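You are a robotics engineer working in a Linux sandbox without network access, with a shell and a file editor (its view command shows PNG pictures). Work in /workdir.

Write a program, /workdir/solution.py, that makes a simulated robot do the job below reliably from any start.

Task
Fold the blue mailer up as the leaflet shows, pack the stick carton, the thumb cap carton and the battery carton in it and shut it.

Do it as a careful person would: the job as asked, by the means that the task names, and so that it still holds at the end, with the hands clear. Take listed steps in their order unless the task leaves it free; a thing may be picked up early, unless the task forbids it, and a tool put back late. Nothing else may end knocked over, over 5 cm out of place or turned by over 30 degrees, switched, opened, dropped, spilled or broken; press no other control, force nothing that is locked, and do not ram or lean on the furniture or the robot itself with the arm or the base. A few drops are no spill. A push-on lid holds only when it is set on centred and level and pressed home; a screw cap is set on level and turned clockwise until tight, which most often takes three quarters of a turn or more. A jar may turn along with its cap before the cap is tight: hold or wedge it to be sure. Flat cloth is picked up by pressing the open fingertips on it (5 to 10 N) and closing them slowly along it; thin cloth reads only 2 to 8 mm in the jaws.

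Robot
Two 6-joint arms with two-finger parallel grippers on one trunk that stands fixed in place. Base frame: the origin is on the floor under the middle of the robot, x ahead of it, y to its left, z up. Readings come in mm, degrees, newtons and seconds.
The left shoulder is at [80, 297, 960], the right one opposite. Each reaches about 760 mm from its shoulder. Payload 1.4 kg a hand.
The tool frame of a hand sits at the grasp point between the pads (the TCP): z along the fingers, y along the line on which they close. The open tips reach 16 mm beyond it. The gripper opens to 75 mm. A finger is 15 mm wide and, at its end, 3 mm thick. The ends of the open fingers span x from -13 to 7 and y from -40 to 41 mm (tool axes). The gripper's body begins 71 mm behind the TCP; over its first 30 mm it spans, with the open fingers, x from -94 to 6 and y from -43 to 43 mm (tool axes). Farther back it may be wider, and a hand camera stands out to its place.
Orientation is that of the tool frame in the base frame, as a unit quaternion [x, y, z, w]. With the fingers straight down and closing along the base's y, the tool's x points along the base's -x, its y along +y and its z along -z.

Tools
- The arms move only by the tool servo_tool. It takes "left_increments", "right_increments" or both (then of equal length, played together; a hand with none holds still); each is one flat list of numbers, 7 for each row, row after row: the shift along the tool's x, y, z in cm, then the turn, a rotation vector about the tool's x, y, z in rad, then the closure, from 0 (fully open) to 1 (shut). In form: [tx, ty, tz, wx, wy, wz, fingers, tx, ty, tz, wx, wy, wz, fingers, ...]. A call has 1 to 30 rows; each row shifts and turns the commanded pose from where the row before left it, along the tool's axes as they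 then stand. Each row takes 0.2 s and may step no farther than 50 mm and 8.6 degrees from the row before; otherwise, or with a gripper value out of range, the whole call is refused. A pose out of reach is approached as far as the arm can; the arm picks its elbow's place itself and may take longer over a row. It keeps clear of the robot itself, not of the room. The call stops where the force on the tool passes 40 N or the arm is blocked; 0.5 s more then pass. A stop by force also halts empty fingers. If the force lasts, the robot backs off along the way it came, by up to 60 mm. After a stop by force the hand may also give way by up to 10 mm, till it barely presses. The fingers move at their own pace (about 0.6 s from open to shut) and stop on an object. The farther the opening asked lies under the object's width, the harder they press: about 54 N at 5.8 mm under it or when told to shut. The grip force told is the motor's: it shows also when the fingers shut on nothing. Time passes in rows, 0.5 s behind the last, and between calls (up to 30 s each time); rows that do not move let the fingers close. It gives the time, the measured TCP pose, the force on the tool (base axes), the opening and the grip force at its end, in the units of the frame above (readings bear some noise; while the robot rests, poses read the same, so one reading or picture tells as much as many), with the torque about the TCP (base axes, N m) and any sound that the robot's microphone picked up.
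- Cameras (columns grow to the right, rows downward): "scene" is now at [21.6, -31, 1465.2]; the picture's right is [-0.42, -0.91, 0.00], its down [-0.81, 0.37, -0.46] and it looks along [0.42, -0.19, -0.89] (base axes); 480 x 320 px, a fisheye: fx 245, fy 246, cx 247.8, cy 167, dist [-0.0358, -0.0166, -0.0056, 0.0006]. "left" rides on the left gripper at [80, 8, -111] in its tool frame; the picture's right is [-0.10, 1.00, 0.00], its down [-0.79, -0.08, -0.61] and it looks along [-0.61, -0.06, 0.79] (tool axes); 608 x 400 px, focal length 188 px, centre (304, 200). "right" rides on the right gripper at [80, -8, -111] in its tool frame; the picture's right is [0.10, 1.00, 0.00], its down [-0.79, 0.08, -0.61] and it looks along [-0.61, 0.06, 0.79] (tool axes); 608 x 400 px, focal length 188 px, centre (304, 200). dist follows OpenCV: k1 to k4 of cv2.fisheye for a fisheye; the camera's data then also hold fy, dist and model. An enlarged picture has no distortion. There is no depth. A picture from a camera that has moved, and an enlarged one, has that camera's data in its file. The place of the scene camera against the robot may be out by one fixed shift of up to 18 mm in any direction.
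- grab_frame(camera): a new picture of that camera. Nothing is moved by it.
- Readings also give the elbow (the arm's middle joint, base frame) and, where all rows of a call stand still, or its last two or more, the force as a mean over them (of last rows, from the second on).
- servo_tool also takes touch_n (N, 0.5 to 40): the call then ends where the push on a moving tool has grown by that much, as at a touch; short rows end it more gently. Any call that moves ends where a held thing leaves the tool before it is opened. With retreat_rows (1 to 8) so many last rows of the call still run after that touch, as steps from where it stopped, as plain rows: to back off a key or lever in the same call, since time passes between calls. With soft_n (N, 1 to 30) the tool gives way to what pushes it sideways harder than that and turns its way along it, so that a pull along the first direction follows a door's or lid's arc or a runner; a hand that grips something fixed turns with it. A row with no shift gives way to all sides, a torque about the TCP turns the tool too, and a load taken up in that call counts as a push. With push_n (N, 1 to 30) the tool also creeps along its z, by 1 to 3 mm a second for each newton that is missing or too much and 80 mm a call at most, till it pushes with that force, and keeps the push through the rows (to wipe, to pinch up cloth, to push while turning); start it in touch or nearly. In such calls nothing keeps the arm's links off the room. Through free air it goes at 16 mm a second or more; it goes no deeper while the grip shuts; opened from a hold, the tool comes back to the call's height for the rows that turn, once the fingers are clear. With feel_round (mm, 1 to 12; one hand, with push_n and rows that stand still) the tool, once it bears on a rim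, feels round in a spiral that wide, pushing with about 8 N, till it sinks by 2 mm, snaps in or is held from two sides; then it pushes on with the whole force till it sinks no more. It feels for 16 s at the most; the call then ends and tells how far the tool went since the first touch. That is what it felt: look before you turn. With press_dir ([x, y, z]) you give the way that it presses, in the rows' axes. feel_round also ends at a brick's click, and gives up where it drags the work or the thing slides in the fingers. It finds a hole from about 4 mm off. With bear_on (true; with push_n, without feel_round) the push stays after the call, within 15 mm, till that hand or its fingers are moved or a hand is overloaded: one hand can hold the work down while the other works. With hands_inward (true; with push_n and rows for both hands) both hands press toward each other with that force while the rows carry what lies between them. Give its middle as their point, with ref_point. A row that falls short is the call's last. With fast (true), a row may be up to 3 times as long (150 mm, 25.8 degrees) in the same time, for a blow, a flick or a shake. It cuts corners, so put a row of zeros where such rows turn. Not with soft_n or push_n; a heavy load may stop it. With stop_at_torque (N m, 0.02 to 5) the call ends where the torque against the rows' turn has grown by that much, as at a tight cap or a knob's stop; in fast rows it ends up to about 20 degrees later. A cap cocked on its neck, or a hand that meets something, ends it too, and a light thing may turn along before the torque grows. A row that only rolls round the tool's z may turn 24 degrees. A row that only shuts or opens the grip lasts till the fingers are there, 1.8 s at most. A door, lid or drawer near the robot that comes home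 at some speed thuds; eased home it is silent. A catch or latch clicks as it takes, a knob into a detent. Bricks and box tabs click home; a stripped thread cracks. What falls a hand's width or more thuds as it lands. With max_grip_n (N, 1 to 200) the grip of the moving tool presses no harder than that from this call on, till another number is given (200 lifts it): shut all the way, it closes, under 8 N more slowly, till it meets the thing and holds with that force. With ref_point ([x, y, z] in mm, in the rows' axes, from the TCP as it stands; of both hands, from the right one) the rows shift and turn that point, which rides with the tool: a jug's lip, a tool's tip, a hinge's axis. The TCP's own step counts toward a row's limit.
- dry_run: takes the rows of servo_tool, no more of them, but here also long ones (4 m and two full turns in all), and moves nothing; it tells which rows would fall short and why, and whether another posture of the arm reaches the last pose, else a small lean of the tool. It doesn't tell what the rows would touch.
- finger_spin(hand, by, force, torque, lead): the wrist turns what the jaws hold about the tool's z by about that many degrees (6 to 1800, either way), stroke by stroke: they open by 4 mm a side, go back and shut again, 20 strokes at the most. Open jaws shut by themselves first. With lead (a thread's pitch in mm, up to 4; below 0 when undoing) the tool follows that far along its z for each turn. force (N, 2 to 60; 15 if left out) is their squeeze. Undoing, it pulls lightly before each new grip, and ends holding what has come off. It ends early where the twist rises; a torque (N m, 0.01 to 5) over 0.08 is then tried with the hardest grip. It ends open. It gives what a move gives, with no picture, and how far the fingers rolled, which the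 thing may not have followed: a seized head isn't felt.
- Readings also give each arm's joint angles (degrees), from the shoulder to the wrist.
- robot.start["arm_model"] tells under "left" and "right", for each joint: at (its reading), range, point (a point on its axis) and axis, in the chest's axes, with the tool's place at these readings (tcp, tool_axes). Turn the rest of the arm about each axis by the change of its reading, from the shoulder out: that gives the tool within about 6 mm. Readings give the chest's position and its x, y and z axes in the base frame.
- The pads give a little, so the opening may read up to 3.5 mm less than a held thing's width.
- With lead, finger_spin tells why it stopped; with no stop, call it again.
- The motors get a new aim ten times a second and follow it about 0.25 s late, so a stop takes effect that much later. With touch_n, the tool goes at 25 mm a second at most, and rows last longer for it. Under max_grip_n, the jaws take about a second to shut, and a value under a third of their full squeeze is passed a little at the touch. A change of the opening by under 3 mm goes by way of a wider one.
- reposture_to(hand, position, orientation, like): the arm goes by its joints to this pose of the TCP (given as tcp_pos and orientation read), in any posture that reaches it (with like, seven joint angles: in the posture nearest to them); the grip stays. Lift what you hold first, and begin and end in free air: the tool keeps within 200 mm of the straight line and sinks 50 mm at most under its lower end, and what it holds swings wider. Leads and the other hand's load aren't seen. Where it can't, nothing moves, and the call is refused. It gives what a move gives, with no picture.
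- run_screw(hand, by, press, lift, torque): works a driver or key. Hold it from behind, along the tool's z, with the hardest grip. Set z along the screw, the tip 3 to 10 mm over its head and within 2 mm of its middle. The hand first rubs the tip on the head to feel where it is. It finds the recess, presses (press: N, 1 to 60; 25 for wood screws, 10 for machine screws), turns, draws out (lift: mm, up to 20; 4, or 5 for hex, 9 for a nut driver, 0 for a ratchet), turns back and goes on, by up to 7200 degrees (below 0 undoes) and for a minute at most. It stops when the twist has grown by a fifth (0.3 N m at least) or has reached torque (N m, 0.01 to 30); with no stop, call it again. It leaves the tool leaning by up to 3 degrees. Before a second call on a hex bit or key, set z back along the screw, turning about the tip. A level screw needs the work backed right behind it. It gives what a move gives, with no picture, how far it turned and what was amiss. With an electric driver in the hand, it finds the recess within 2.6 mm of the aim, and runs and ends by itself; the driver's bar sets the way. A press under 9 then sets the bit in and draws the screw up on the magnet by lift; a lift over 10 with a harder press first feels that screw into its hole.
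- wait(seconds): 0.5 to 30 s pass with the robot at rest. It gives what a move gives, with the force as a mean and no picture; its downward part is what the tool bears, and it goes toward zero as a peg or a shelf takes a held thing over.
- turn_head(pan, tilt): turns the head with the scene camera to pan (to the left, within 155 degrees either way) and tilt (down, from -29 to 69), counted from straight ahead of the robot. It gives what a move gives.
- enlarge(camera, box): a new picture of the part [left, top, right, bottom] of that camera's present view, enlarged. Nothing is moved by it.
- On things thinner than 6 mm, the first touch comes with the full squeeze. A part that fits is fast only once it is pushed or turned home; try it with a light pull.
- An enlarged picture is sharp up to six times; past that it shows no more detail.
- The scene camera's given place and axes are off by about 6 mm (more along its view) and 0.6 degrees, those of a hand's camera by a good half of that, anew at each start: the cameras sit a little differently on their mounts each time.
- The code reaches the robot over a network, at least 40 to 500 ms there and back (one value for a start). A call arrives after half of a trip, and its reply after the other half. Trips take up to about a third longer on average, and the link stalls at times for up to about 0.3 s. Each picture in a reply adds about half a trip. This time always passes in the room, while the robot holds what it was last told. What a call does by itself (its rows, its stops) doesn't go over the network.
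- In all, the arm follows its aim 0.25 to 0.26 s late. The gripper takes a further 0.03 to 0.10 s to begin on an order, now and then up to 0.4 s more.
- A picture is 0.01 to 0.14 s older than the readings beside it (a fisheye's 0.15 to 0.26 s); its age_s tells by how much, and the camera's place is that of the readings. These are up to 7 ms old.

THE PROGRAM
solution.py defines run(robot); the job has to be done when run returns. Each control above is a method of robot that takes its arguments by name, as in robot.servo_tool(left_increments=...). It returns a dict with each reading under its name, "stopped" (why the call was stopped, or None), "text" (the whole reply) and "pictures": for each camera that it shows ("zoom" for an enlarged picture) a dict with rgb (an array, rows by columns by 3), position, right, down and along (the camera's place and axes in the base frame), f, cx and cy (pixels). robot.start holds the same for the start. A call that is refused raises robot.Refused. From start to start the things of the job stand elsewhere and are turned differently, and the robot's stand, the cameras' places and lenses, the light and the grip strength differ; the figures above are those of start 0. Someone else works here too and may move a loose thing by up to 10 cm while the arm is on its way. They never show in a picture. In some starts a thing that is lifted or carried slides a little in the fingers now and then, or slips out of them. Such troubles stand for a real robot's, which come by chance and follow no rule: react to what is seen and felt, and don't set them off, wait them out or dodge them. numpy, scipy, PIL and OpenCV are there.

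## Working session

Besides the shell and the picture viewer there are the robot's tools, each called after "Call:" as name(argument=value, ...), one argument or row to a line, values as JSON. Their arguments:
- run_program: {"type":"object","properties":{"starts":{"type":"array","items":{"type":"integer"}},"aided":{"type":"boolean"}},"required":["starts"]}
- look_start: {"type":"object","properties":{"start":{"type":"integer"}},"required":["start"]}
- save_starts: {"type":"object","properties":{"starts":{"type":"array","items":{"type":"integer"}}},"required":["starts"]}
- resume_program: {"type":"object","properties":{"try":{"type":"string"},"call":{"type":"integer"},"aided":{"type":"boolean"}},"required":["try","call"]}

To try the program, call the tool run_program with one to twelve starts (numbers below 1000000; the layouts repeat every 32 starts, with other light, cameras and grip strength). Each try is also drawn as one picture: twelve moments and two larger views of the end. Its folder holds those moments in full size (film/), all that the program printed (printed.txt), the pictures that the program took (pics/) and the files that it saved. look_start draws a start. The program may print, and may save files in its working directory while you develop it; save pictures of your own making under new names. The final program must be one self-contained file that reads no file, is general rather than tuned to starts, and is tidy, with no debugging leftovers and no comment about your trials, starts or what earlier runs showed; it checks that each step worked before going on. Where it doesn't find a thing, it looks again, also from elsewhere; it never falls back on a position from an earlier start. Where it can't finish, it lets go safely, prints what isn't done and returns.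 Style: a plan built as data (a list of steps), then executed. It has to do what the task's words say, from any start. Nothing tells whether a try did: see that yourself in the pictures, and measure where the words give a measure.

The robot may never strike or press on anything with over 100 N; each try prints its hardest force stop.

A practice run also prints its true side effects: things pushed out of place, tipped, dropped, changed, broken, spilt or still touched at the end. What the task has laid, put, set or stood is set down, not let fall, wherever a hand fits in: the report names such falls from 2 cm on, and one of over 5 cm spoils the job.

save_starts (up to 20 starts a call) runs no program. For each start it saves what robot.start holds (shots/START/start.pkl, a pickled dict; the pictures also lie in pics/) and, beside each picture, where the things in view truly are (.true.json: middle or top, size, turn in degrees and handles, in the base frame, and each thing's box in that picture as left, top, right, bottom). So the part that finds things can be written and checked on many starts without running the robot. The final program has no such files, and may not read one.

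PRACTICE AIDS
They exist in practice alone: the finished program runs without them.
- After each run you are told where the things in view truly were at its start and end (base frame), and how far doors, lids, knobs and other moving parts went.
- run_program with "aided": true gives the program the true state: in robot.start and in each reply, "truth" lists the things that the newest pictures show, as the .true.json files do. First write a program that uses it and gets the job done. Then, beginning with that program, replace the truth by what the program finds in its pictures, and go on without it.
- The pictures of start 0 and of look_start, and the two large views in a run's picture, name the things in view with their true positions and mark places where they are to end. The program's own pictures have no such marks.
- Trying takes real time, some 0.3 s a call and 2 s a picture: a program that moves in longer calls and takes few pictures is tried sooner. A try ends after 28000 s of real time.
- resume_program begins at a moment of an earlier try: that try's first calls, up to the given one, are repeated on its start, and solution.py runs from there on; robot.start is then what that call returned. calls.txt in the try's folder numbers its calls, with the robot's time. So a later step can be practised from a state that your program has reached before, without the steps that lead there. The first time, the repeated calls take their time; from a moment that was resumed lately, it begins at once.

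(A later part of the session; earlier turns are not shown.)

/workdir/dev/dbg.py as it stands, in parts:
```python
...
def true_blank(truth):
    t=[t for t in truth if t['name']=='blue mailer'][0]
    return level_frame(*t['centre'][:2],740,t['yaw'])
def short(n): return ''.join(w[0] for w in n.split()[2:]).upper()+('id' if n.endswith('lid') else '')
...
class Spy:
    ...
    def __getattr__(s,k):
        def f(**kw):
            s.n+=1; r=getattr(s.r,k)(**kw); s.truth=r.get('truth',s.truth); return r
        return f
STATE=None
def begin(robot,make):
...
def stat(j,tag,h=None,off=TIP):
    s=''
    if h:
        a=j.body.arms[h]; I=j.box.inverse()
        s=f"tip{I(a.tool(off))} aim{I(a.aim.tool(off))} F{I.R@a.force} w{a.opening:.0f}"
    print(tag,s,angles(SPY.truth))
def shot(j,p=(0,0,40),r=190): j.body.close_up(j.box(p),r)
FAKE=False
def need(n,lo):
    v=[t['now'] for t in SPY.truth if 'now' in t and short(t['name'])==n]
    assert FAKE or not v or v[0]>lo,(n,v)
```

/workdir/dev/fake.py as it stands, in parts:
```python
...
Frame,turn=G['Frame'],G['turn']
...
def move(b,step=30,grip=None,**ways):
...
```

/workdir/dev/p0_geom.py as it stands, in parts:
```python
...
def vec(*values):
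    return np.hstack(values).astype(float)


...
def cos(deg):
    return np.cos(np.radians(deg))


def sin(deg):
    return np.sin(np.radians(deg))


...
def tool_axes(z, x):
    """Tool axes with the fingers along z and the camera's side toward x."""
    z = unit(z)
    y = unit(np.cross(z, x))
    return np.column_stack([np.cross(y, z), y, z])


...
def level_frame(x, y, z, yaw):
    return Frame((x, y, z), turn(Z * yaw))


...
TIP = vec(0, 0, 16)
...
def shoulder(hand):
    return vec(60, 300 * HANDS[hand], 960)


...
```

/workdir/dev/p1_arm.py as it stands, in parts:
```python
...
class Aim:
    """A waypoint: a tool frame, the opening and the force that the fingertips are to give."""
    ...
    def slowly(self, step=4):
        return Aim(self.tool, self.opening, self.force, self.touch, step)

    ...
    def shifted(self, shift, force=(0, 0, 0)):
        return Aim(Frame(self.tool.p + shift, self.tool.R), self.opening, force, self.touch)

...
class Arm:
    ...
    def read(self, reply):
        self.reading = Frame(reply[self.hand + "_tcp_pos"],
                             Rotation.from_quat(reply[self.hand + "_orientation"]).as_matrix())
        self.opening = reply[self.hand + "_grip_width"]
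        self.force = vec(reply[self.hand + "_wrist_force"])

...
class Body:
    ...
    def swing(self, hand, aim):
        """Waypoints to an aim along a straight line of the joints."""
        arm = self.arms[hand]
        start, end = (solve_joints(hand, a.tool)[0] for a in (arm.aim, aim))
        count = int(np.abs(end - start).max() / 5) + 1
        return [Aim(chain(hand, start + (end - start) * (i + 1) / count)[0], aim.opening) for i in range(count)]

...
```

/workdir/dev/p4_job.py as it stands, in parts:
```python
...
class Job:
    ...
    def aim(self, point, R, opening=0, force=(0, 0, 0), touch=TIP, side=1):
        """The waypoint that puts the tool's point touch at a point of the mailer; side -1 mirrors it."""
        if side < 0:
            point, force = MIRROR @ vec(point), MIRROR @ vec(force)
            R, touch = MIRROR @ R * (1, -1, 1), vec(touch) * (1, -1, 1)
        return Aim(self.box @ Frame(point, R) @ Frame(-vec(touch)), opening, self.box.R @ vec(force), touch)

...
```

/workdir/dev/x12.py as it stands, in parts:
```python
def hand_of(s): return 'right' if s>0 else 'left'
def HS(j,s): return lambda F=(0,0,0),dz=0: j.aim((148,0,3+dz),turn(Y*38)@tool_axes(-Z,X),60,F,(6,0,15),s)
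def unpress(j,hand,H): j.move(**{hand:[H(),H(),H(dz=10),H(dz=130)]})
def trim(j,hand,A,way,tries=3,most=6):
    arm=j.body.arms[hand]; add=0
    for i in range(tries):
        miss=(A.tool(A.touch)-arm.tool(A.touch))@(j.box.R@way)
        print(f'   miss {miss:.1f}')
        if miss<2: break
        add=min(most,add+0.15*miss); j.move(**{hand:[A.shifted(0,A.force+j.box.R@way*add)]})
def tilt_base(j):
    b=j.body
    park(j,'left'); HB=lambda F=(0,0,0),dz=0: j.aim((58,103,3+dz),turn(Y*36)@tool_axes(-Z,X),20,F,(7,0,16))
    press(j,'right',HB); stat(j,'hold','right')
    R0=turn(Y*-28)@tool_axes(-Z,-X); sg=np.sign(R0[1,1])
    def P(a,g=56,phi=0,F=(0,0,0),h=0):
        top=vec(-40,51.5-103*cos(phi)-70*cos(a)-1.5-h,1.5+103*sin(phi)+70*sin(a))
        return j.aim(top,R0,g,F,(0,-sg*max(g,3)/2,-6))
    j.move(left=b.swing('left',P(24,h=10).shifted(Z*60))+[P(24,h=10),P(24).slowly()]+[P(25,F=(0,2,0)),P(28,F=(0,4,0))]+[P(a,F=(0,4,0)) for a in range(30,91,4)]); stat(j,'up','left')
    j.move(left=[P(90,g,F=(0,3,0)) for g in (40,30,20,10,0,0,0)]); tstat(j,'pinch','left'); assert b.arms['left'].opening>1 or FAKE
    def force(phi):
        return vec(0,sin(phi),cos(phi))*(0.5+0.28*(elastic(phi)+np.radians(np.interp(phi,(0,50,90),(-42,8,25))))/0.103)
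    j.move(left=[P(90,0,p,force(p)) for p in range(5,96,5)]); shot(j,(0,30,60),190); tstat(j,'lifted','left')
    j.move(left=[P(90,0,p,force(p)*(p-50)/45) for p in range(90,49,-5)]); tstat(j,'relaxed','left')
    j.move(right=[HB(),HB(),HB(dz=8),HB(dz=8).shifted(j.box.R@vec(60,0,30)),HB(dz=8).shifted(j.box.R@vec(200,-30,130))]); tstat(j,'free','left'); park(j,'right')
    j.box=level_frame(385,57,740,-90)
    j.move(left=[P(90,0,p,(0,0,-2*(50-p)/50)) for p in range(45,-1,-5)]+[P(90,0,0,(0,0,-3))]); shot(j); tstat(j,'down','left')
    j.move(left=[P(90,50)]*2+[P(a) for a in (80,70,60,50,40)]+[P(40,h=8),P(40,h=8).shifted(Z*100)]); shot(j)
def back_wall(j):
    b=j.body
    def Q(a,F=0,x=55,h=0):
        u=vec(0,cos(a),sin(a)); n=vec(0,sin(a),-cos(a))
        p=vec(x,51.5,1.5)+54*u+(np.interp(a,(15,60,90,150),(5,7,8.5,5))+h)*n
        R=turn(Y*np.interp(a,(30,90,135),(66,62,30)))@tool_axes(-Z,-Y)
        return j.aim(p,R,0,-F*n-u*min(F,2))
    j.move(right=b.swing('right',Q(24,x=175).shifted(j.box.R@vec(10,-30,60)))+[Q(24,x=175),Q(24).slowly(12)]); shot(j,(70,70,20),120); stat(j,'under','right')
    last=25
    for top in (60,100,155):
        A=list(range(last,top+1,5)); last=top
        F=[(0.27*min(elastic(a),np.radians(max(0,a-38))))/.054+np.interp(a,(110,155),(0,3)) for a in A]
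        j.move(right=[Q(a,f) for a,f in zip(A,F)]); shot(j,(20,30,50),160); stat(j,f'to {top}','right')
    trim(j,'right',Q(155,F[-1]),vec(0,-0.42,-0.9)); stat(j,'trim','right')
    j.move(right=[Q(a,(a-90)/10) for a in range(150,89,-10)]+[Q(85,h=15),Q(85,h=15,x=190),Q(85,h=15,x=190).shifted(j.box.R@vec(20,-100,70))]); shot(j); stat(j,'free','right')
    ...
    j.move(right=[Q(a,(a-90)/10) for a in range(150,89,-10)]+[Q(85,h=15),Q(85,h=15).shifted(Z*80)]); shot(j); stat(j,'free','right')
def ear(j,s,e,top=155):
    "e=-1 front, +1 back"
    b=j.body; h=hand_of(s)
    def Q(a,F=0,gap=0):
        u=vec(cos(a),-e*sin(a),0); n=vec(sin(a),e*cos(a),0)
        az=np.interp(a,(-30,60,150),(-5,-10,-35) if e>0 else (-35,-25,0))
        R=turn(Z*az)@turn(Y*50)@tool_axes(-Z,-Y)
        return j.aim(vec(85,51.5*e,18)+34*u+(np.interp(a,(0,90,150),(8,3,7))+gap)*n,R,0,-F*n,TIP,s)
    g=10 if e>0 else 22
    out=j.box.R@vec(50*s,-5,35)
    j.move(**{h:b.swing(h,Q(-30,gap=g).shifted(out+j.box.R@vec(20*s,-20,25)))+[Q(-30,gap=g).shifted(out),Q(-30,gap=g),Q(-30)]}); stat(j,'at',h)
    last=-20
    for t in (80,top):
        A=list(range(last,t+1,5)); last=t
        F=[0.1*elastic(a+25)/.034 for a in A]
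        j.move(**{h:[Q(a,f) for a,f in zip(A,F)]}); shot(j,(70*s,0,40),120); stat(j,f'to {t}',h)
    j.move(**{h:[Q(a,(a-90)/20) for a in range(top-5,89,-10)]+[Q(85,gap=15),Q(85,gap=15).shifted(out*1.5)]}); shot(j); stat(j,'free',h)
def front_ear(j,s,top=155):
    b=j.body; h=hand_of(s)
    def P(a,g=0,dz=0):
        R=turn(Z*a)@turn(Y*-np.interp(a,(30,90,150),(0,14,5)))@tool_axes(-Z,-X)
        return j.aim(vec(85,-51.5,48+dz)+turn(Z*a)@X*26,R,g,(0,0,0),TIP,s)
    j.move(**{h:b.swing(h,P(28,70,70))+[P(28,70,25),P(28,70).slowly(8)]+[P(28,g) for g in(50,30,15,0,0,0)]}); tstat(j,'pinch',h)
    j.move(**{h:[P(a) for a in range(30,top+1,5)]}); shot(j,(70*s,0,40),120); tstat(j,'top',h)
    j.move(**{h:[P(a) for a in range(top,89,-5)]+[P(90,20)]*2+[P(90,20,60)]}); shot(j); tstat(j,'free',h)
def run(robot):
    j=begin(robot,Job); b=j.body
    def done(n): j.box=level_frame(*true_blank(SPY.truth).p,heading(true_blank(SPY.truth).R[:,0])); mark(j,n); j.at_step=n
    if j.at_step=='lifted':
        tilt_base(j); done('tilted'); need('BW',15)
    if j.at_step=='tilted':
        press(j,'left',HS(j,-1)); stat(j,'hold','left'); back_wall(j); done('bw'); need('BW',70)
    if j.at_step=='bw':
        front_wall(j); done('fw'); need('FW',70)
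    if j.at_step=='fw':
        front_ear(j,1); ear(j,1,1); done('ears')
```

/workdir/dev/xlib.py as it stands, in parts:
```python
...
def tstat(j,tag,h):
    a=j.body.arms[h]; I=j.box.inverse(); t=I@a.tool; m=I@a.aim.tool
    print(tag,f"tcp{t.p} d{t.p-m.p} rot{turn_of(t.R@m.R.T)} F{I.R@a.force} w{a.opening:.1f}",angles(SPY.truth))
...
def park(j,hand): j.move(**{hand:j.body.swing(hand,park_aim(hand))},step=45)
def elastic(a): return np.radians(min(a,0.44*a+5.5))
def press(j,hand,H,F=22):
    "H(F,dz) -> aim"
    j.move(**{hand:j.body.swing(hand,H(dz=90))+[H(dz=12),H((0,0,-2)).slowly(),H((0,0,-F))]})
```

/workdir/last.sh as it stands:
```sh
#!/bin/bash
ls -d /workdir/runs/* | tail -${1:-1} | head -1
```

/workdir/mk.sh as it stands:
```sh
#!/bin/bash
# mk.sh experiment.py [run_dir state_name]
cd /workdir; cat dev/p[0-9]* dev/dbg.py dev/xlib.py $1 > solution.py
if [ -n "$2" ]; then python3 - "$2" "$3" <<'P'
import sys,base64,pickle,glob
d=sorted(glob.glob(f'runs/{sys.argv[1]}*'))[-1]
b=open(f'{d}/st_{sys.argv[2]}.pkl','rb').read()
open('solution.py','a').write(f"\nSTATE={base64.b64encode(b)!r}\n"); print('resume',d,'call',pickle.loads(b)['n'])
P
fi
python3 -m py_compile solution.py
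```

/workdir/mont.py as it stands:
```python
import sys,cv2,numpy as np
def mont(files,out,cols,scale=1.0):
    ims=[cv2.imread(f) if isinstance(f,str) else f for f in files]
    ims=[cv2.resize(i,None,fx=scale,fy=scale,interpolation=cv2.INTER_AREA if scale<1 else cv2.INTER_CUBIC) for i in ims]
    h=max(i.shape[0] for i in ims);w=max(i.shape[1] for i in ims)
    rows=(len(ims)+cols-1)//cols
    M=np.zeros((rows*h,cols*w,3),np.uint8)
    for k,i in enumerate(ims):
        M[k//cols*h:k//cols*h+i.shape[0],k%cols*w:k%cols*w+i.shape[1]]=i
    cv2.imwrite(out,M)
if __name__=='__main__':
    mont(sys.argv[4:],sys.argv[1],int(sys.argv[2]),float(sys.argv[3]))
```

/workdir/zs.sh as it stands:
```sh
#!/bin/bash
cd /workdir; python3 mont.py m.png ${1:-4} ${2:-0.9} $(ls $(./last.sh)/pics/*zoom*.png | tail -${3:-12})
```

View /workdir/m.png

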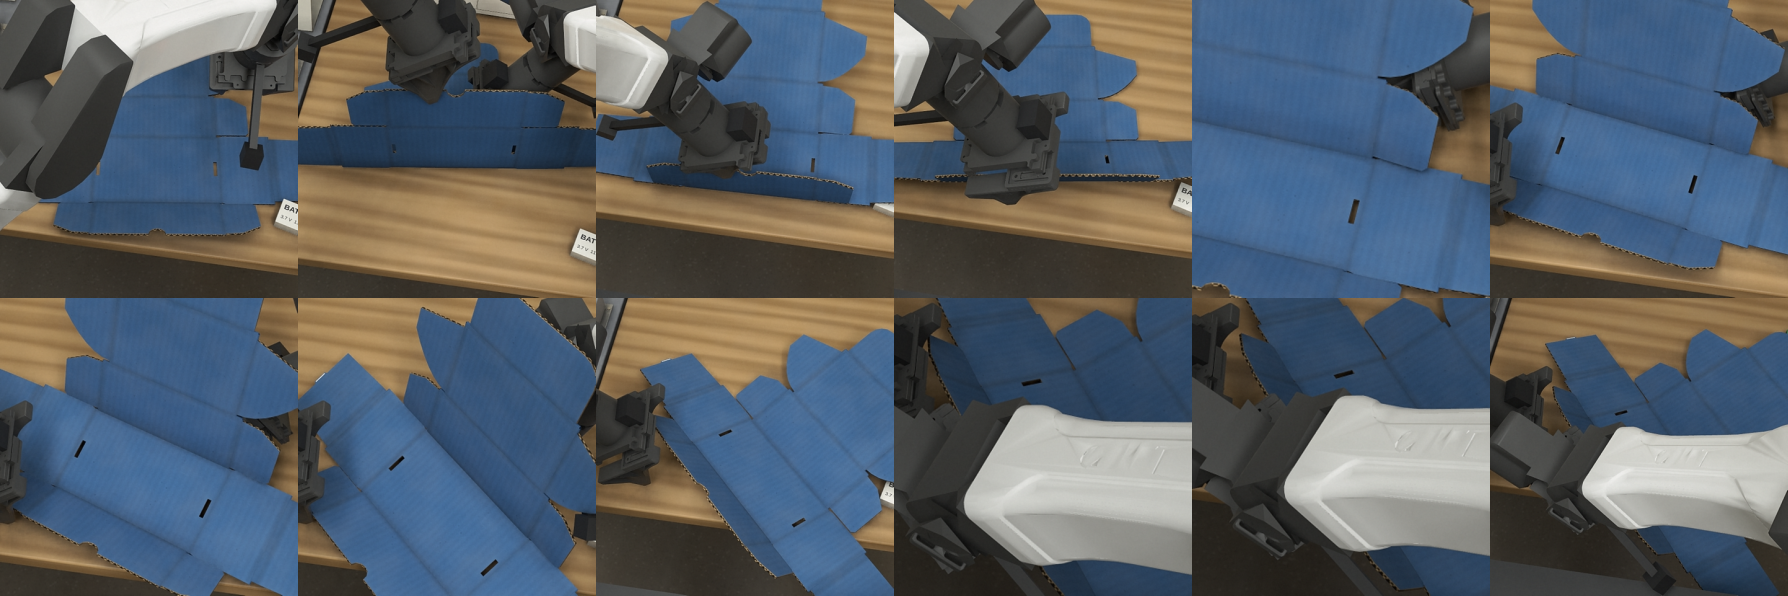

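```bash
cd /workdir; python3 - <<'E'
s=open('dev/x12.py').read()
s=s.replace("j.aim((148,0,3+dz),turn(Y*38)@tool_axes(-Z,X),60,F,(6,0,15),s)","j.aim((146,0,3+dz),turn(Y*38)@tool_axes(-Z,X),74,F,(6,0,15),s)")
s=s.replace("tstat(j,'free','left'); park(j,'right')","tstat(j,'free','left')").replace("j.box.R@vec(200,-30,130)","j.box.R@vec(120,0,130)")
s=s.replace("tstat(j,'down','left')\n","tstat(j,'down','left')\n    j.box=true_blank(SPY.truth); press(j,'right',HS(j,1),27); stat(j,'hold','right')\n")
s=s.replace("range(5,96,5)]); shot","range(5,101,5)]); shot").replace("force(p)*(p-50)/45) for p in range(90,49,-5)","force(p)*(p-50)/50) for p in range(95,49,-5)")
a=s.index("def back_wall"); b=s.index("def ear(")
s=s[:a]+'''def back_wall(j,s):
    b=j.body; hand=hand_of(s); mv=lambda w:j.move(**{hand:w})
    def Q(a,F=0,x=45,h=0):
        u=vec(0,cos(a),sin(a)); n=vec(0,sin(a),-cos(a))
        p=vec(x,51.5,1.5)+56*u+(np.interp(a,(15,60,90,150),(5,7,8.5,5))+h)*n
        R=turn(Y*np.interp(a,(30,90,135),(68,62,30)))@tool_axes(-Z,-Y)
        return j.aim(p,R,0,-F*n-u*min(0.6*F,2.5),TIP,s)
    mv(b.swing(hand,Q(24,x=165).shifted(j.box.R@vec(20*s,-30,70)))+[Q(24,x=165),Q(24,x=110),Q(45,x=45).slowly(10)]); shot(j,(70*s,70,20),120); stat(j,'under',hand)
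    last=45
    for top in (70,110,155):
        A=list(range(last,top+1,5)); last=top
        F=[(0.3*min(elastic(a),np.radians(max(0,a-38))))/.056+np.interp(a,(110,155),(0,3)) for a in A]
        mv([Q(a,f) for a,f in zip(A,F)]); shot(j,(20*s,30,50),160); stat(j,f'to {top}',hand)
    trim(j,hand,Q(155,F[-1]),vec(0,-0.42,-0.9)); stat(j,'trim',hand)
    mv([Q(a,(a-90)/10) for a in range(150,89,-10)]+[Q(85,h=15),Q(85,h=15,x=190),Q(85,h=15,x=190).shifted(j.box.R@vec(20*s,-100,70))]); shot(j); stat(j,'free',hand)
def front_wall(j,s):
    b=j.body; hand=hand_of(s); mv=lambda w:j.move(**{hand:w})
    def Q(a,F=0,h=0):
        u=vec(0,-cos(a),sin(a)); n=vec(0,-sin(a),-cos(a)); o=vec(20,-51.5,1.5)
        p=o+55*u+(4.5+h)*n if a>=85 else o+70*u+vec(0,-7-h,-16)
        R=turn(X*np.interp(a,(40,80,130),(8,18,8)))@turn(Y*28)@tool_axes(-Z,X)
        return j.aim(p,R,0,-F*n-u*min(0.6*F,2.5)*(a>=85) if a>60 else Y*F,TIP,s)
    mv(b.swing(hand,Q(35,h=8).shifted(Z*90))+[Q(35,h=8),Q(35)]); stat(j,'at',hand)
    last=40
    for top in (90,155):
        A=list(range(last,top+1,5)); last=top
        F=[max(2.5,0.27*min(elastic(a),np.radians(max(0,a-45)))/.055)+np.interp(a,(110,155),(0,3)) for a in A]
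        mv([Q(a,f) for a,f in zip(A,F)]); shot(j,(0,-30,30),130); stat(j,f'to {top}',hand)
    trim(j,hand,Q(155,F[-1]),vec(0,0.42,-0.9)); stat(j,'trim',hand)
    mv([Q(a,(a-90)/10) for a in range(150,89,-10)]+[Q(85,h=15),Q(85,h=15).shifted(Z*80)]); shot(j); stat(j,'free',hand)
'''+s[b:]
s=s.replace("press(j,'left',HS(j,-1)); stat(j,'hold','left'); back_wall(j)","back_wall(j,-1)").replace("front_wall(j);","front_wall(j,-1);").replace("front_ear(j,1); ear(j,1,1)","front_ear(j,-1); ear(j,-1,1)")
open('dev/x12.py','w').write(s)
s=open('dev/dbg.py').read()
s=s.replace("assert FAKE or not v or v[0]>lo,(n,v)","assert FAKE or (v and v[0]>lo),(n,v)")
open('dev/dbg.py','w').write(s)
E
./mk.sh dev/x12.py 032 lifted; python3 dev/fake.py | grep -E '##|!!'
```

```text
resume runs/032_start11 call 52
## tilted {'lm': 12, 'lc': 78, 'rm': 8, 'rc': 99}
   !! left margin 2 chest 192 at [-199.8   74.9   95.3] q [-14.  70.  58.  86.  26. -32.]
## bw {'lm': 2, 'lc': 99}
## fw {'lm': 12, 'lc': 28}
## ears {'lm': 33, 'lc': 67}
```

```bash
cd /workdir; python3 - <<'E'
s=open('dev/dbg.py').read()
s=s.replace("s.truth=r.get('truth',s.truth); return r","s.truth=r.get('truth',s.truth); KNOWN.update({short(t['name']):t['now'] for t in s.truth or [] if 'now' in t}); return r").replace("STATE=None","STATE=None; KNOWN={}")
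s=s.replace("v=[t['now'] for t in SPY.truth if 'now' in t and short(t['name'])==n]","v=[KNOWN.get(n,999)]")
open('dev/dbg.py','w').write(s)
E
sed -i 's/Q(85,h=15,x=190),Q(85,h=15,x=190).shifted(j.box.R@vec(20\*s,-100,70))/Q(85,h=15,x=165),Q(85,h=15,x=175).shifted(j.box.R@vec(20*s,-100,40))/' dev/x12.py; ./mk.sh dev/x12.py 032 lifted; python3 dev/fake.py | grep -E '##|!!'
```

```text
resume runs/032_start11 call 52
## tilted {'lm': 12, 'lc': 78, 'rm': 8, 'rc': 99}
   !! left margin 2 chest 192 at [-199.8   74.9   95.3] q [-14.  70.  58.  86.  26. -32.]
## bw {'lm': 2, 'lc': 99}
## fw {'lm': 20, 'lc': 28}
## ears {'lm': 33, 'lc': 67}
```

Call:
resume_program(
  try="032_start11",
  call=52,
  aided=true,
)

```text
start 11: the program crashed; ended at 195 s after 25 calls; force stops 1, the hardest at 40 N; side effects: spares box right side is still touched; picture: runs/043_start11/film.png
truly, at the start (base frame, mm): blue mailer middle [407.0, 59.0, 741.0], turned -83.0 degrees; stick carton middle [381.0, -243.0, 748.0], turned 163.0 degrees; blue mailer inside top [411.0, 59.0, 743.0], turned -83.0 degrees; thumb cap carton middle [583.0, -174.0, 748.0], turned 2.0 degrees; battery carton middle [354.0, -139.0, 748.0], turned -106.0 degrees; blue mailer front wall middle [321.0, 48.0, 741.0], turned to 0.0 degrees (shut 90.0, open 0.0); blue mailer right front ear middle [336.0, -59.0, 741.0], turned to -0.0 degrees (shut 90.0, open 0.0); blue mailer left front ear middle [308.0, 155.0, 741.0], turned to -0.0 degrees (shut 90.0, open 0.0); blue mailer right inner wall middle [432.0, -140.0, 741.0], turned to -0.0 degrees (shut 90.0, open 0.0); blue mailer right wall top middle [428.0, -103.0, 741.0], turned to -0.0 degrees (shut 90.0, open 0.0); blue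 mailer right outer wall middle [423.0, -64.0, 741.0], turned to -0.0 degrees (shut 90.0, open 0.0); blue mailer left outer wall middle [391.0, 182.0, 741.0], turned to -0.0 degrees (shut 90.0, open 0.0); blue mailer left wall top middle [386.0, 220.0, 741.0], turned to -0.0 degrees (shut 90.0, open 0.0); blue mailer back wall middle [493.0, 70.0, 741.0], turned to -0.0 degrees (shut 90.0, open 0.0); blue mailer right back ear middle [505.0, -37.0, 741.0], turned to 0.0 degrees (shut 90.0, open 0.0); blue mailer left inner wall middle [381.0, 258.0, 741.0], turned to -0.0 degrees (shut 90.0, open 0.0)
truly, at the end (base frame, mm): blue mailer middle [423.0, 53.0, 741.0], turned -99.0 degrees; stick carton middle [381.0, -243.0, 748.0], turned 163.0 degrees; blue mailer inside top [427.0, 53.0, 743.0], turned -99.0 degrees; thumb cap carton middle [583.0, -174.0, 748.0], turned 2.0 degrees; battery carton middle [356.0, -167.0, 748.0], turned -86.0 degrees; blue mailer right wall top middle [399.0, -107.0, 743.0], turned to 22.1 degrees (shut 90.0, open 0.0); blue mailer right outer wall middle [404.0, -69.0, 741.0], turned to -0.0 degrees (shut 90.0, open 0.0); blue mailer right inner wall middle [393.0, -142.0, 758.0], turned to 1.3 degrees (shut 90.0, open 0.0); blue mailer left wall top middle [447.0, 215.0, 742.0], turned to -0.0 degrees (shut 90.0, open 0.0); blue mailer left back ear middle [520.0, 148.0, 756.0], turned to 0.1 degrees (shut 90.0, open 0.0); blue mailer left outer wall middle [441.0, 176.0, 742.0], turned to 0.0 degrees (shut 90.0, open 0.0); blue mailer left inner wall middle [453.0, 252.0, 742.0], turned to -0.0 degrees (shut 90.0, open 0.0); blue mailer right back ear middle [488.0, -65.0, 756.0], turned to 0.4 degrees (shut 90.0, open 0.0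); blue mailer right front ear middle [328.0, -41.0, 760.0], turned to -0.4 degrees (shut 90.0, open 0.0); blue mailer left lid wing middle [598.0, 131.0, 790.0], turned to -1.6 degrees (shut 90.0, open 0.0); blue mailer left front ear middle [360.0, 172.0, 760.0], turned to 0.0 degrees (shut 90.0, open 0.0)
truly, parts that move: blue mailer front wall turns from 90 (shut) to 0 (open) degrees: 0 at the start, 0 to 90.3 on the way, 33.3 at the end; blue mailer right front ear turns from 90 (shut) to 0 (open) degrees: -0 at the start, -0.6 to -0 on the way, -0.4 at the end; blue mailer left front ear turns from 90 (shut) to 0 (open) degrees: -0 at the start, -0 to -0 on the way, 0 at the end; blue mailer right inner wall turns from 90 (shut) to 0 (open) degrees: -0 at the start, -0 to 1.3 on the way, 1.3 at the end; blue mailer right wall top turns from 90 (shut) to 0 (open) degrees: -0 at the start, -0 to 22.1 on the way, 22.1 at the end; blue mailer right outer wall turns from 90 (shut) to 0 (open) degrees: -0 at the start, -0 to 3 on the way, -0 at the end; blue mailer left outer wall turns from 90 (shut) to 0 (open) degrees: -0 at the start, -0 to 2.1 on the way, 0 at the end; blue mailer left wall top turns from 90 (shut) to 0 (open) degrees: -0 at the start, -0 to -0 on the way, -0 at the end
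-1.4 -0.2 -0.5] F[-0.4 -9.5  1.6] w2.7 M(460,65,793) -83 t92 BW=92 FW=1 RLW=1 ROW=1
relaxed tcp[-35.6 -13.7 147.8] d[1.6 1.  2.6] rot[ 0.5 -0.6 -0.8] F[-0.7 -0.5  0.7] w2.7 M(426,60,782) -83 t51 BW=51 FW=39 RLW=1 ROW=1
free tcp[-35.3 -14.8 147.8] d[ 1.9 -0.1  2.7] rot[ 0.4 -0.5 -0.8] F[-0.5  0.6  0. ] w2.7 M(426,60,782) -82 t51 BW=50 FW=39 RLW=1 ROW=1
down tcp[-33.1 -46.   71.2] d[4.1 5.5 5. ] rot[ 1.5 -1.3 -0.1] F[-1.9 -1.4  6.8] w2.7 M(395,54,746) -89 t2 BW=37 FW=87 LOW=2 RFE=-1 RLW=1 ROW=3
STOPPED stopped in row 26 (right hand): the force on the tool passed its limit at 40 N (the readings are from after the stop); the commanded pose is now the measured one
hold tip[135.3   3.    8.3] aim[135.3   3.    8.3] F[-0.  -1.1 -0.4] w74 M(397,61,742) -89 t0 BW=37 FW=88 LOW=1 RIW=1 RWT=21
## tilted call 67 M(423,53,741) -99 t0 BW=36 FW=33 RIW=1 RLW=1 RWT=22
STOPPED ['left hand out of reach, approached as far as the arm can: row 15 (row 15: joint 4 at its end (1 is at the shoulder); short by 7.0 mm and 2.0 degrees)']
under tip[-92.4   8.6 111.4] aim[-92.4   8.6 111.4] F[ 1.  -2.8 -0.5] w0 M(423,53,741) -99 t0 RIW=1 RWT=22
to 70 tip[-43.   67.7  38.4] aim[-45.   77.7  51.6] F[-1.3  5.2 -0.6] w0 M(423,53,741) -99 t0 BW=18 LLW=-2 Lid=-2 RIW=1 RWT=22
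to 110 tip[-48.3  17.5  29.7] aim[-45.   39.2  56.6] F[-1.9  2.8 -0.5] w0 M(423,53,741) -99 t0 BW=25 FW=33 RIW=1 RWT=22
to 155 tip[-56.3 -18.5   4.4] aim[-45.    2.9  29.7] F[-1.2  3.2  5.4] w0 M(423,53,741) -99 t0 BW=25 FW=33 RIW=1 RWT=22
   miss -31.7
trim tip[-56.3 -18.5   4.4] aim[-45.    2.9  29.7] F[-1.2  3.2  5.4] w0 M(423,53,741) -99 t0 BW=25 FW=33 RIW=1 RWT=22
STOPPED ['left hand out of reach, approached as far as the arm can: row 16 (row 16: joint 4 at its end (1 is at the shoulder); short by 19.0 mm and 1.0 degrees)']
free tip[-137.3   44.2   39.7] aim[-137.3   44.2   39.7] F[-1.2  2.1 -2.1] w0 M(423,53,741) -99 t0 LLW=-2 RIW=1 RWT=22
## bw call 77 M(423,53,741) -99 t0 LLW=-2 RIW=1 RWT=22
Traceback (most recent call last):
  File "solution.py", line 760, in run
    back_wall(j,-1); done('bw'); need('BW',70)
                                 ~~~~^^^^^^^^^
  File "solution.py", line 578, in need
    assert FAKE or (v and v[0]>lo),(n,v)
           ^^^^^^^^^^^^^^^^^^^^^^^
AssertionError: ('BW', [24.9])
```

```bash
cd /workdir; head -14 $(./last.sh)/printed.txt; ./zs.sh 6 0.62 18
```

```text
hold tip[56.1 96.5 -1.3] aim[ 52.3 103.    7.1] F[ 0.2  0.8 22.8] w20 M(407,57,742) -82 t0 
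up tip[-28.4 -22.6  55.1] aim[-29.7 -25.   52.1] F[-1.2 -5.3  1.5] w56 M(407,57,742) -82 t1 BW=1 FW=90
pinch tcp[-36.3 -49.3  68.2] d[0.9 2.2 2. ] rot[ 0.5 -0.3 -0.3] F[2.  0.4 0.1] w2.7 M(407,57,742) -83 t0 FW=90
lifted tcp[-35.9  61.  169.6] d[ 1.2 -8.4  2. ] rot[-1.4 -0.2 -0.5] F[-0.4 -9.5  1.6] w2.7 M(460,65,793) -83 t92 BW=92 FW=1 RLW=1 ROW=1
relaxed tcp[-35.6 -13.7 147.8] d[1.6 1.  2.6] rot[ 0.5 -0.6 -0.8] F[-0.7 -0.5  0.7] w2.7 M(426,60,782) -83 t51 BW=51 FW=39 RLW=1 ROW=1
free tcp[-35.3 -14.8 147.8] d[ 1.9 -0.1  2.7] rot[ 0.4 -0.5 -0.8] F[-0.5  0.6  0. ] w2.7 M(426,60,782) -82 t51 BW=50 FW=39 RLW=1 ROW=1
down tcp[-33.1 -46.   71.2] d[4.1 5.5 5. ] rot[ 1.5 -1.3 -0.1] F[-1.9 -1.4  6.8] w2.7 M(395,54,746) -89 t2 BW=37 FW=87 LOW=2 RFE=-1 RLW=1 ROW=3
STOPPED stopped in row 26 (right hand): the force on the tool passed its limit at 40 N (the readings are from after the stop); the commanded pose is now the measured one
hold tip[135.3   3.    8.3] aim[135.3   3.    8.3] F[-0.  -1.1 -0.4] w74 M(397,61,742) -89 t0 BW=37 FW=88 LOW=1 RIW=1 RWT=21
## tilted call 67 M(423,53,741) -99 t0 BW=36 FW=33 RIW=1 RLW=1 RWT=22
STOPPED ['left hand out of reach, approached as far as the arm can: row 15 (row 15: joint 4 at its end (1 is at the shoulder); short by 7.0 mm and 2.0 degrees)']
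under tip[-92.4   8.6 111.4] aim[-92.4   8.6 111.4] F[ 1.  -2.8 -0.5] w0 M(423,53,741) -99 t0 RIW=1 RWT=22
to 70 tip[-43.   67.7  38.4] aim[-45.   77.7  51.6] F[-1.3  5.2 -0.6] w0 M(423,53,741) -99 t0 BW=18 LLW=-2 Lid=-2 RIW=1 RWT=22
to 110 tip[-48.3  17.5  29.7] aim[-45.   39.2  56.6] F[-1.9  2.8 -0.5] w0 M(423,53,741) -99 t0 BW=25 FW=33 RIW=1 RWT=22
```

View /workdir/m.png

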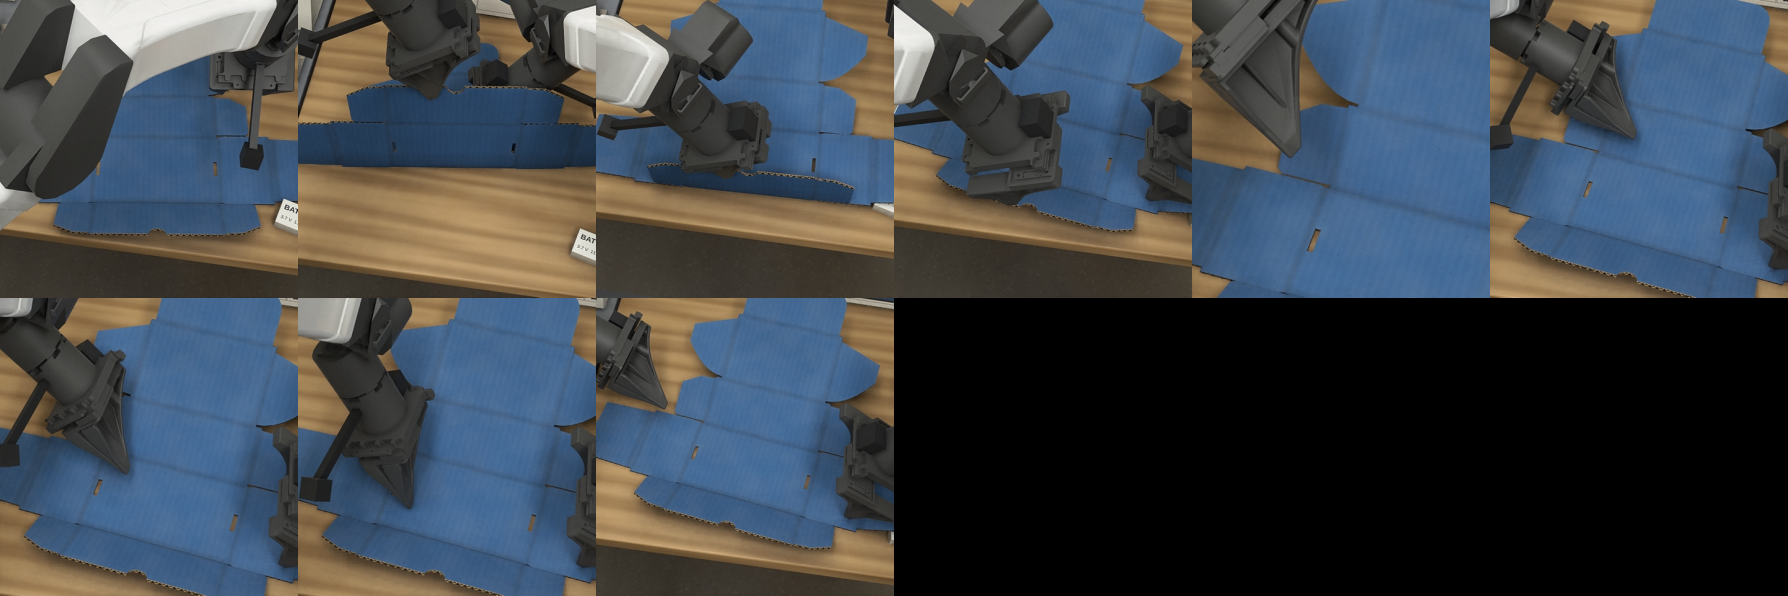

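```bash
cd /workdir; cat dev/lay2.py; python3 dev/lay2.py | head -40; ls *.png
```

```text
import pickle,json,glob,sys
exec(''.join(open(f).read() for f in sorted(glob.glob('dev/p[0-2]*'))))
for n in range(32):
    st=pickle.load(open(f'shots/{n}/start.pkl','rb'))
    v=View(st['pictures']['scene'],Frame())
    xs=np.arange(100,950,2.);ys=np.arange(-450,650,2.)
    P=np.stack([*np.meshgrid(xs,ys,indexing='ij'),np.full((len(xs),len(ys)),740.)],-1)
    im=v.sample(v.rgb,v.project(P)).astype(float)
    wood=((im[...,0]-im[...,2])/(im.sum(2)+20)>.15)&(im.sum(2)>230)
    wood=cv2.morphologyEx(wood.astype(np.uint8),cv2.MORPH_OPEN,np.ones((3,3)))
    i=np.where(wood.sum(1)>15)[0];k=np.where(wood.sum(0)>15)[0]
    T={t['name']:t for f in glob.glob(f'shots/{n}/pics/*.true.json') for t in json.load(open(f))['things']}
    m=T['blue mailer']
    s=f"{n:2d} tab x{xs[i[0]]:.0f}..{xs[i[-1]]:.0f} y{ys[k[0]]:.0f}..{ys[k[-1]]:.0f} M({m['centre'][0]:.0f},{m['centre'][1]:.0f},{m['yaw']+90:.0f})"
    for k in('stick','thumb cap','battery'):
        t=T.get(k+' carton')
        if t: c=t['centre']; s+=f" {k[0]}({c[0]:.0f},{c[1]:.0f})r{np.hypot(c[0]-60,c[1]+300):.0f}"
    print(s)
 0 tab x274..870 y-248..566 M(409,176,-29) s(423,-62)r434 t(695,-47)r684 b(540,-68)r533
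 1 tab x232..718 y-164..604 M(354,169,1) s(537,-88)r522 t(358,-127)r345 b(449,-27)r475
 2 tab x322..930 y-278..454 M(444,132,18) s(403,-184)r362 t(689,-179)r641 b(508,-178)r464
 3 tab x230..742 y-238..560 M(429,134,5) s(584,-113)r556 t(436,-159)r402 b(299,-177)r269
 4 tab x336..934 y-192..618 M(454,231,14) s(505,-78)r497 t(641,-45)r634 b(654,36)r682
 5 tab x276..852 y-232..582 M(400,146,8) s(622,-54)r613 t(446,-167)r408 b(380,-129)r363
 6 tab x246..746 y-230..592 M(380,134,-1) s(285,-150)r270 t(395,-153)r366 b(471,-156)r435
 7 tab x282..846 y-198..602 M(468,223,-5) s(353,-16)r408 t(478,-85)r470 b(350,-105)r349
 8 tab x232..804 y-180..636 M(392,200,15) s(519,-66)r515 t(406,-134)r384 b(323,-88)r338
 9 tab x324..926 y-192..622 M(460,208,12) s(478,-94)r466 t(622,16)r645 b(579,-106)r554
10 tab x280..810 y-112..648 M(397,264,26) s(379,35)r463 t(607,49)r649 b(585,-53)r580
11 tab x282..948 y-336..564 M(407,59,7) s(381,-243)r326 t(583,-174)r538 b(354,-139)r335
12 tab x282..794 y-230..574 M(430,195,-23) s(386,-99)r383 t(559,-161)r518 b(500,-63)r500
13 tab x274..884 y-180..642 M(452,245,-25) s(478,10)r520 t(450,-126)r427 b(645,-27)r646
14 tab x278..894 y-240..546 M(451,189,-33) s(427,-62)r437 t(353,-97)r356 b(432,-161)r397
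15 tab x280..876 y-236..450 M(458,152,-15) s(353,-136)r336 t(496,-109)r476 b(601,-137)r565
16 tab x344..948 y-294..506 M(449,59,28) s(658,-178)r610 t(534,-217)r481 b(453,-211)r403
17 tab x330..924 y-132..648 M(455,277,7) s(624,29)r653 t(682,-84)r658 b(593,-79)r577
18 tab x372..948 y-118..648 M(490,212,14) s(467,-56)r475 t(732,42)r754 b(740,-56)r722
19 tab x238..948 y-352..586 M(413,85,175) s(335,-257)r278 t(460,-231)r406 b(562,-211)r510
20 tab x246..752 y-166..564 M(371,124,13) s(353,-146)r331 t(280,-86)r307 b(537,-58)r535
21 tab x184..778 y-198..608 M(283,149,2) s(270,-143)r262 t(556,-120)r528 b(453,-123)r431
22 tab x204..928 y-268..648 M(283,29,13) s(381,-243)r326 t(538,-124)r509 b(522,-219)r469
23 tab x342..948 y-284..506 M(428,58,-4) s(598,-206)r546 t(719,-97)r690 b(499,-183)r454
24 tab x320..922 y-286..356 M(421,73,4) s(550,-221)r496 t(675,-197)r624 b(584,-152)r544
25 tab x306..924 y-230..596 M(384,150,4) s(513,-55)r515 t(320,-68)r348 b(527,-133)r496
26 tab x246..822 y-226..592 M(402,146,30) s(298,-127)r294 t(564,-124)r534 b(399,-92)r398
27 tab x284..756 y-124..648 M(427,248,-19) s(460,25)r515 t(567,18)r598 b(610,-68)r597
28 tab x216..948 y-332..606 M(379,-10,-27) s(379,-297)r319 t(402,-218)r352 b(288,-263)r231
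29 tab x196..796 y-264..564 M(348,96,12) s(420,-203)r373 t(547,-184)r501 b(276,-207)r235
30 tab x294..892 y-140..648 M(437,244,-9) s(326,-33)r377 t(558,-14)r574 b(427,-78)r429
31 tab x180..758 y-182..644 M(361,218,-28) s(321,-131)r311 t(407,-24)r443 b(492,-64)r492
m.png
rect.png
rect_raw.png
```

```bash
cd /workdir
python3 - <<'E'
s=open('dev/x12.py').read()
s=s.replace("turn(Y*38)@tool_axes(-Z,X),74","turn(Y*34)@tool_axes(-Z,X),74").replace("j.aim((146,0","j.aim((150,0")
s=s.replace("def tilt_base(j):",'''def carry(j,a,b_,w=36,hand='right'):
    def C(c,g,dz=0,F=0):
        d=turn(Z*c[2])@X; out=vec(c[:2],0)-shoulder(hand)*(1,1,0)
        return Aim(Frame(vec(c[:2],740+20+dz),tool_axes(-Z,-d*np.sign(d@out))),g,(0,0,-F))
    mv=lambda w,**k:j.move(**{hand:w},**k)
    mv(j.body.swing(hand,C(a,65,90))+[C(a,65,25),C(a,65).slowly(8)]); mv([C(a,0)]*5,grip=15); print('grip',j.body.arms[hand].opening)
    mv([C(a,0,70),C(b_,0,70),C(b_,0,10),C(b_,0,0,2).slowly()]+[C(b_,55)]*3+[C(b_,55,90)],grip=200)
def tilt_base(j):''')
s=s.replace("park(j,'left'); HB=","park(j,'left'); carry(j,(354,-139,-106),(500,-280,0)); HB=")
s=s.replace("turn(Y*36)@tool_axes(-Z,X),20","turn(Y*33)@tool_axes(-Z,X),20")
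s=s.replace("[P(40,h=8),P(40,h=8).shifted(Z*100)]); shot(j)","[P(40,h=8),P(40,h=8).shifted(Z*100)]); shot(j)\n    press(j,'left',HS(j,-1),25); stat(j,'hold','left'); unpress(j,'right',HS(j,1))")
s=s.replace("HS(j,1),27","HS(j,1),12").replace("back_wall(j,-1)","back_wall(j,1)").replace("front_wall(j,-1)","front_wall(j,1)").replace("front_ear(j,-1); ear(j,-1,1)","front_ear(j,1); ear(j,1,1)")
s=s.replace("level_frame(385,57,740,-90)","level_frame(380,57,740,-93)")
open('dev/x12.py','w').write(s)
E
./mk.sh dev/x12.py 032 lifted; python3 dev/fake.py | grep -E '##|!!'
```

```text
resume runs/032_start11 call 52
## tilted {'lm': 12, 'lc': 76, 'rm': 6, 'rc': 99}
## bw {'rm': 17, 'rc': 77}
## fw {'rm': 26, 'rc': 11}
## ears {'rm': 13, 'rc': 53}
```

Call:
resume_program(
  try="032_start11",
  call=52,
  aided=true,
)

```text
start 11: the program ran to its end; ended at 285 s after 59 calls; force stops 0; side effects: spares box left side is still touched; picture: runs/044_start11/film.png
truly, at the start (base frame, mm): blue mailer middle [407.0, 59.0, 741.0], turned -83.0 degrees; stick carton middle [381.0, -243.0, 748.0], turned 163.0 degrees; blue mailer inside top [411.0, 59.0, 743.0], turned -83.0 degrees; thumb cap carton middle [583.0, -174.0, 748.0], turned 2.0 degrees; battery carton middle [354.0, -139.0, 748.0], turned -106.0 degrees; blue mailer front wall middle [321.0, 48.0, 741.0], turned to 0.0 degrees (shut 90.0, open 0.0); blue mailer right front ear middle [336.0, -59.0, 741.0], turned to -0.0 degrees (shut 90.0, open 0.0); blue mailer left front ear middle [308.0, 155.0, 741.0], turned to -0.0 degrees (shut 90.0, open 0.0); blue mailer right inner wall middle [432.0, -140.0, 741.0], turned to -0.0 degrees (shut 90.0, open 0.0); blue mailer right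 wall top middle [428.0, -103.0, 741.0], turned to -0.0 degrees (shut 90.0, open 0.0); blue mailer right outer wall middle [423.0, -64.0, 741.0], turned to -0.0 degrees (shut 90.0, open 0.0); blue mailer left outer wall middle [391.0, 182.0, 741.0], turned to -0.0 degrees (shut 90.0, open 0.0); blue mailer left wall top middle [386.0, 220.0, 741.0], turned to -0.0 degrees (shut 90.0, open 0.0); blue mailer back wall middle [493.0, 70.0, 741.0], turned to -0.0 degrees (shut 90.0, open 0.0); blue mailer right back ear middle [505.0, -37.0, 741.0], turned to 0.0 degrees (shut 90.0, open 0.0); blue mailer left inner wall middle [381.0, 258.0, 741.0], turned to -0.0 degrees (shut 90.0, open 0.0)
truly, at the end (base frame, mm): blue mailer middle [377.0, 62.0, 742.0], turned -95.0 degrees; stick carton middle [381.0, -243.0, 748.0], turned 163.0 degrees; blue mailer inside top [381.0, 62.0, 743.0], turned -95.0 degrees; thumb cap carton middle [587.0, -142.0, 748.0], turned 0.0 degrees; battery carton middle [499.0, -277.0, 748.0], turned -180.0 degrees; blue mailer left wall top middle [392.0, 224.0, 741.0], turned to 2.4 degrees (shut 90.0, open 0.0); blue mailer left outer wall middle [389.0, 186.0, 741.0], turned to -0.2 degrees (shut 90.0, open 0.0); blue mailer left inner wall middle [396.0, 262.0, 743.0], turned to -0.0 degrees (shut 90.0, open 0.0); blue mailer left front ear middle [329.0, 175.0, 775.0], turned to -1.5 degrees (shut 90.0, open 0.0); blue mailer right inner wall middle [358.0, -138.0, 742.0], turned to 0.1 degrees (shut 90.0, open 0.0); blue mailer right wall top middle [361.0, -100.0, 742.0], turned to 0.5 degrees (shut 90.0, open 0.0); blue mailer left back ear middle [468.0, 162.0, 757.0], turned to -1.4 degrees (shut 90.0, open 0.0); blue mailer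 right outer wall middle [365.0, -61.0, 742.0], turned to 0.1 degrees (shut 90.0, open 0.0); blue mailer right front ear middle [333.0, -23.0, 779.0], turned to 80.5 degrees (shut 90.0, open 0.0); blue mailer right back ear middle [447.0, -53.0, 759.0], turned to 2.9 degrees (shut 90.0, open 0.0); yellow lead middle [401.0, 374.0, 743.0]
truly, parts that move: blue mailer front wall turns from 90 (shut) to 0 (open) degrees: 0 at the start, 0 to 143.6 on the way, 78.9 at the end; blue mailer right front ear turns from 90 (shut) to 0 (open) degrees: -0 at the start, -14.3 to 152.8 on the way, 80.5 at the end; blue mailer left front ear turns from 90 (shut) to 0 (open) degrees: -0 at the start, -14.3 to 4.5 on the way, -1.5 at the end; blue mailer right inner wall turns from 90 (shut) to 0 (open) degrees: -0 at the start, -0 to 0.1 on the way, 0.1 at the end; blue mailer right wall top turns from 90 (shut) to 0 (open) degrees: -0 at the start, -0 to 0.9 on the way, 0.5 at the end; blue mailer right outer wall turns from 90 (shut) to 0 (open) degrees: -0 at the start, -4.4 to 2.1 on the way, 0.1 at the end; blue mailer left outer wall turns from 90 (shut) to 0 (open) degrees: -0 at the start, -7.3 to 8.2 on the way, -0.2 at the end; blue mailer left wall top turns from 90 (shut) to 0 (open) degrees: -0 at the start, -0 to 6 on the way, 2.4 at the end
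52.8 46.5] aim[45.  39.2 56.6] F[7.4 2.6 1.3] w0 M(382,62,759) -93 t10 BW=87 LBE=-8 LFE=3 LLW=-4 LOW=7 LWT=4 RBE=7 RLW=-11 ROW=-1 RWT=1
to 155 tip[79.3 39.1 20.2] aim[45.   2.9 29.7] F[14.2  9.8  8.6] w0 M(375,64,759) -96 t10 BW=87 LBE=-10 LFE=4 LLW=-6 LOW=8 LWT=3 RBE=22 RLW=-8 ROW=-4 RWT=1
   miss 6.7
   miss 4.9
   miss 3.4
trim tip[82.6 37.6 16.4] aim[45.   2.9 29.7] F[13.5  8.7  9. ] w0 M(375,64,757) -96 t9 BW=87 LBE=-10 LFE=4 LOW=8 LWT=3 RBE=22 RLW=-9 ROW=-4 RWT=1
free tip[194.3 -21.7  94.2] aim[195.  -20.5  95.3] F[ 0.   2.  -1.7] w0 M(374,63,742) -96 t0 LBE=-2 LFE=1 LWT=3 RBE=9
## bw call 87 M(374,63,742) -96 t0 LBE=-2 LFE=1 LWT=3 RBE=9
at tip[  22.2 -118.4   23.8] aim[  20.  -115.8   25.7] F[ 1.4 -2.8  1.2] w0 M(375,63,742) -96 t0 FW=36 LBE=-2 LFE=1 LLW=-1 LWT=3
to 90 tip[ 24.6 -53.2  54.7] aim[ 20.  -56.   56.5] F[ 2.8 -3.1  1. ] w0 M(376,62,742) -95 t0 BW=41 FW=88 LBE=-2 LFE=1 LWT=3
to 155 tip[ 32.9 -21.1  26.5] aim[20.  -3.6 28.8] F[ 4.8 -6.3 14.4] w0 M(377,62,741) -95 t0 BW=41 FW=140 LBE=-2 LFE=-6 LWT=3 RBE=9 RFE=-6
   miss 5.3
   miss 4.1
   miss 3.4
trim tip[ 32.7 -19.6  24.5] aim[20.  -3.6 28.8] F[ 3.2 -3.3 15.2] w0 M(377,62,741) -95 t0 BW=41 FW=144 LBE=-2 LFE=-14 LWT=3 RBE=9 RFE=-14
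free tip[ 21.3 -75.3 135.2] aim[ 20.  -75.7 134.6] F[-0.2 -0.  -2.3] w0 M(377,62,742) -95 t0 BW=41 FW=81 LBE=-2 LFE=-2 LLW=-1 LWT=3 RFE=-2
## fw call 98 M(377,62,742) -95 t0 BW=41 FW=81 LBE=-2 LFE=-2 LLW=-1 LWT=3 RFE=-2
pinch tcp[107.7 -40.2  62.1] d[-0.2 -0.9 -1.9] rot[-0.2  0.1 -0.5] F[-0.3  0.8  1.8] w2.3 M(377,62,742) -95 t0 FW=90 LBE=-2 LFE=-2 LWT=3 RBE=9 RFE=28
top tcp[ 65.9 -43.7  63.9] d[ 3.2 -2.6 -0. ] rot[ 0.2 -1.4 -2.1] F[-1.1 -0.3 -1.2] w2.3 M(378,62,745) -95 t2 BW=40 FW=86 LBE=-2 LFE=-2 LOW=-7 LWT=6 RBE=9 RFE=153 ROW=2
free tcp[ 86.  -28.4 122.8] d[ 1.   0.9 -0.7] rot[-0.1 -0.3 -0.1] F[ 0.7 -1.  -1.4] w20.1 M(378,61,742) -95 t0 FW=79 LBE=-2 LFE=-2 LWT=3 RBE=9 RFE=81 ROW=1
at tip[130.6  94.8  16.2] aim[110.4  75.4  18. ] F[7.2 4.7 0.5] w0 M(378,62,742) -95 t0 LBE=-2 LFE=-2 LWT=2 RBE=-2 RFE=80 RLW=-5
to 80 tip[88.7 13.9 22.6] aim[94.4 18.6 18. ] F[ 0.1  1.6 -2.7] w0 M(377,62,742) -95 t0 FW=79 LBE=-1 LFE=-2 LWT=2 RBE=3 RFE=80
to 155 tip[54.4 54.5 34.6] aim[57.1 30.8 18. ] F[ 2.4 -2.7  1.6] w0 M(377,62,742) -95 t0 BW=28 LBE=-1 LFE=-2 LWT=2 RBE=3 RFE=80 RLW=-5
free tip[181.6  12.1  70.9] aim[181.2  11.7  70.5] F[-0.   1.2 -1.2] w0 M(377,62,742) -95 t0 LBE=-1 LFE=-2 LWT=2 RBE=3 RFE=80
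## ears call 111 M(377,62,742) -95 t0 LBE=-1 LFE=-2 LWT=2 RBE=3 RFE=80
```

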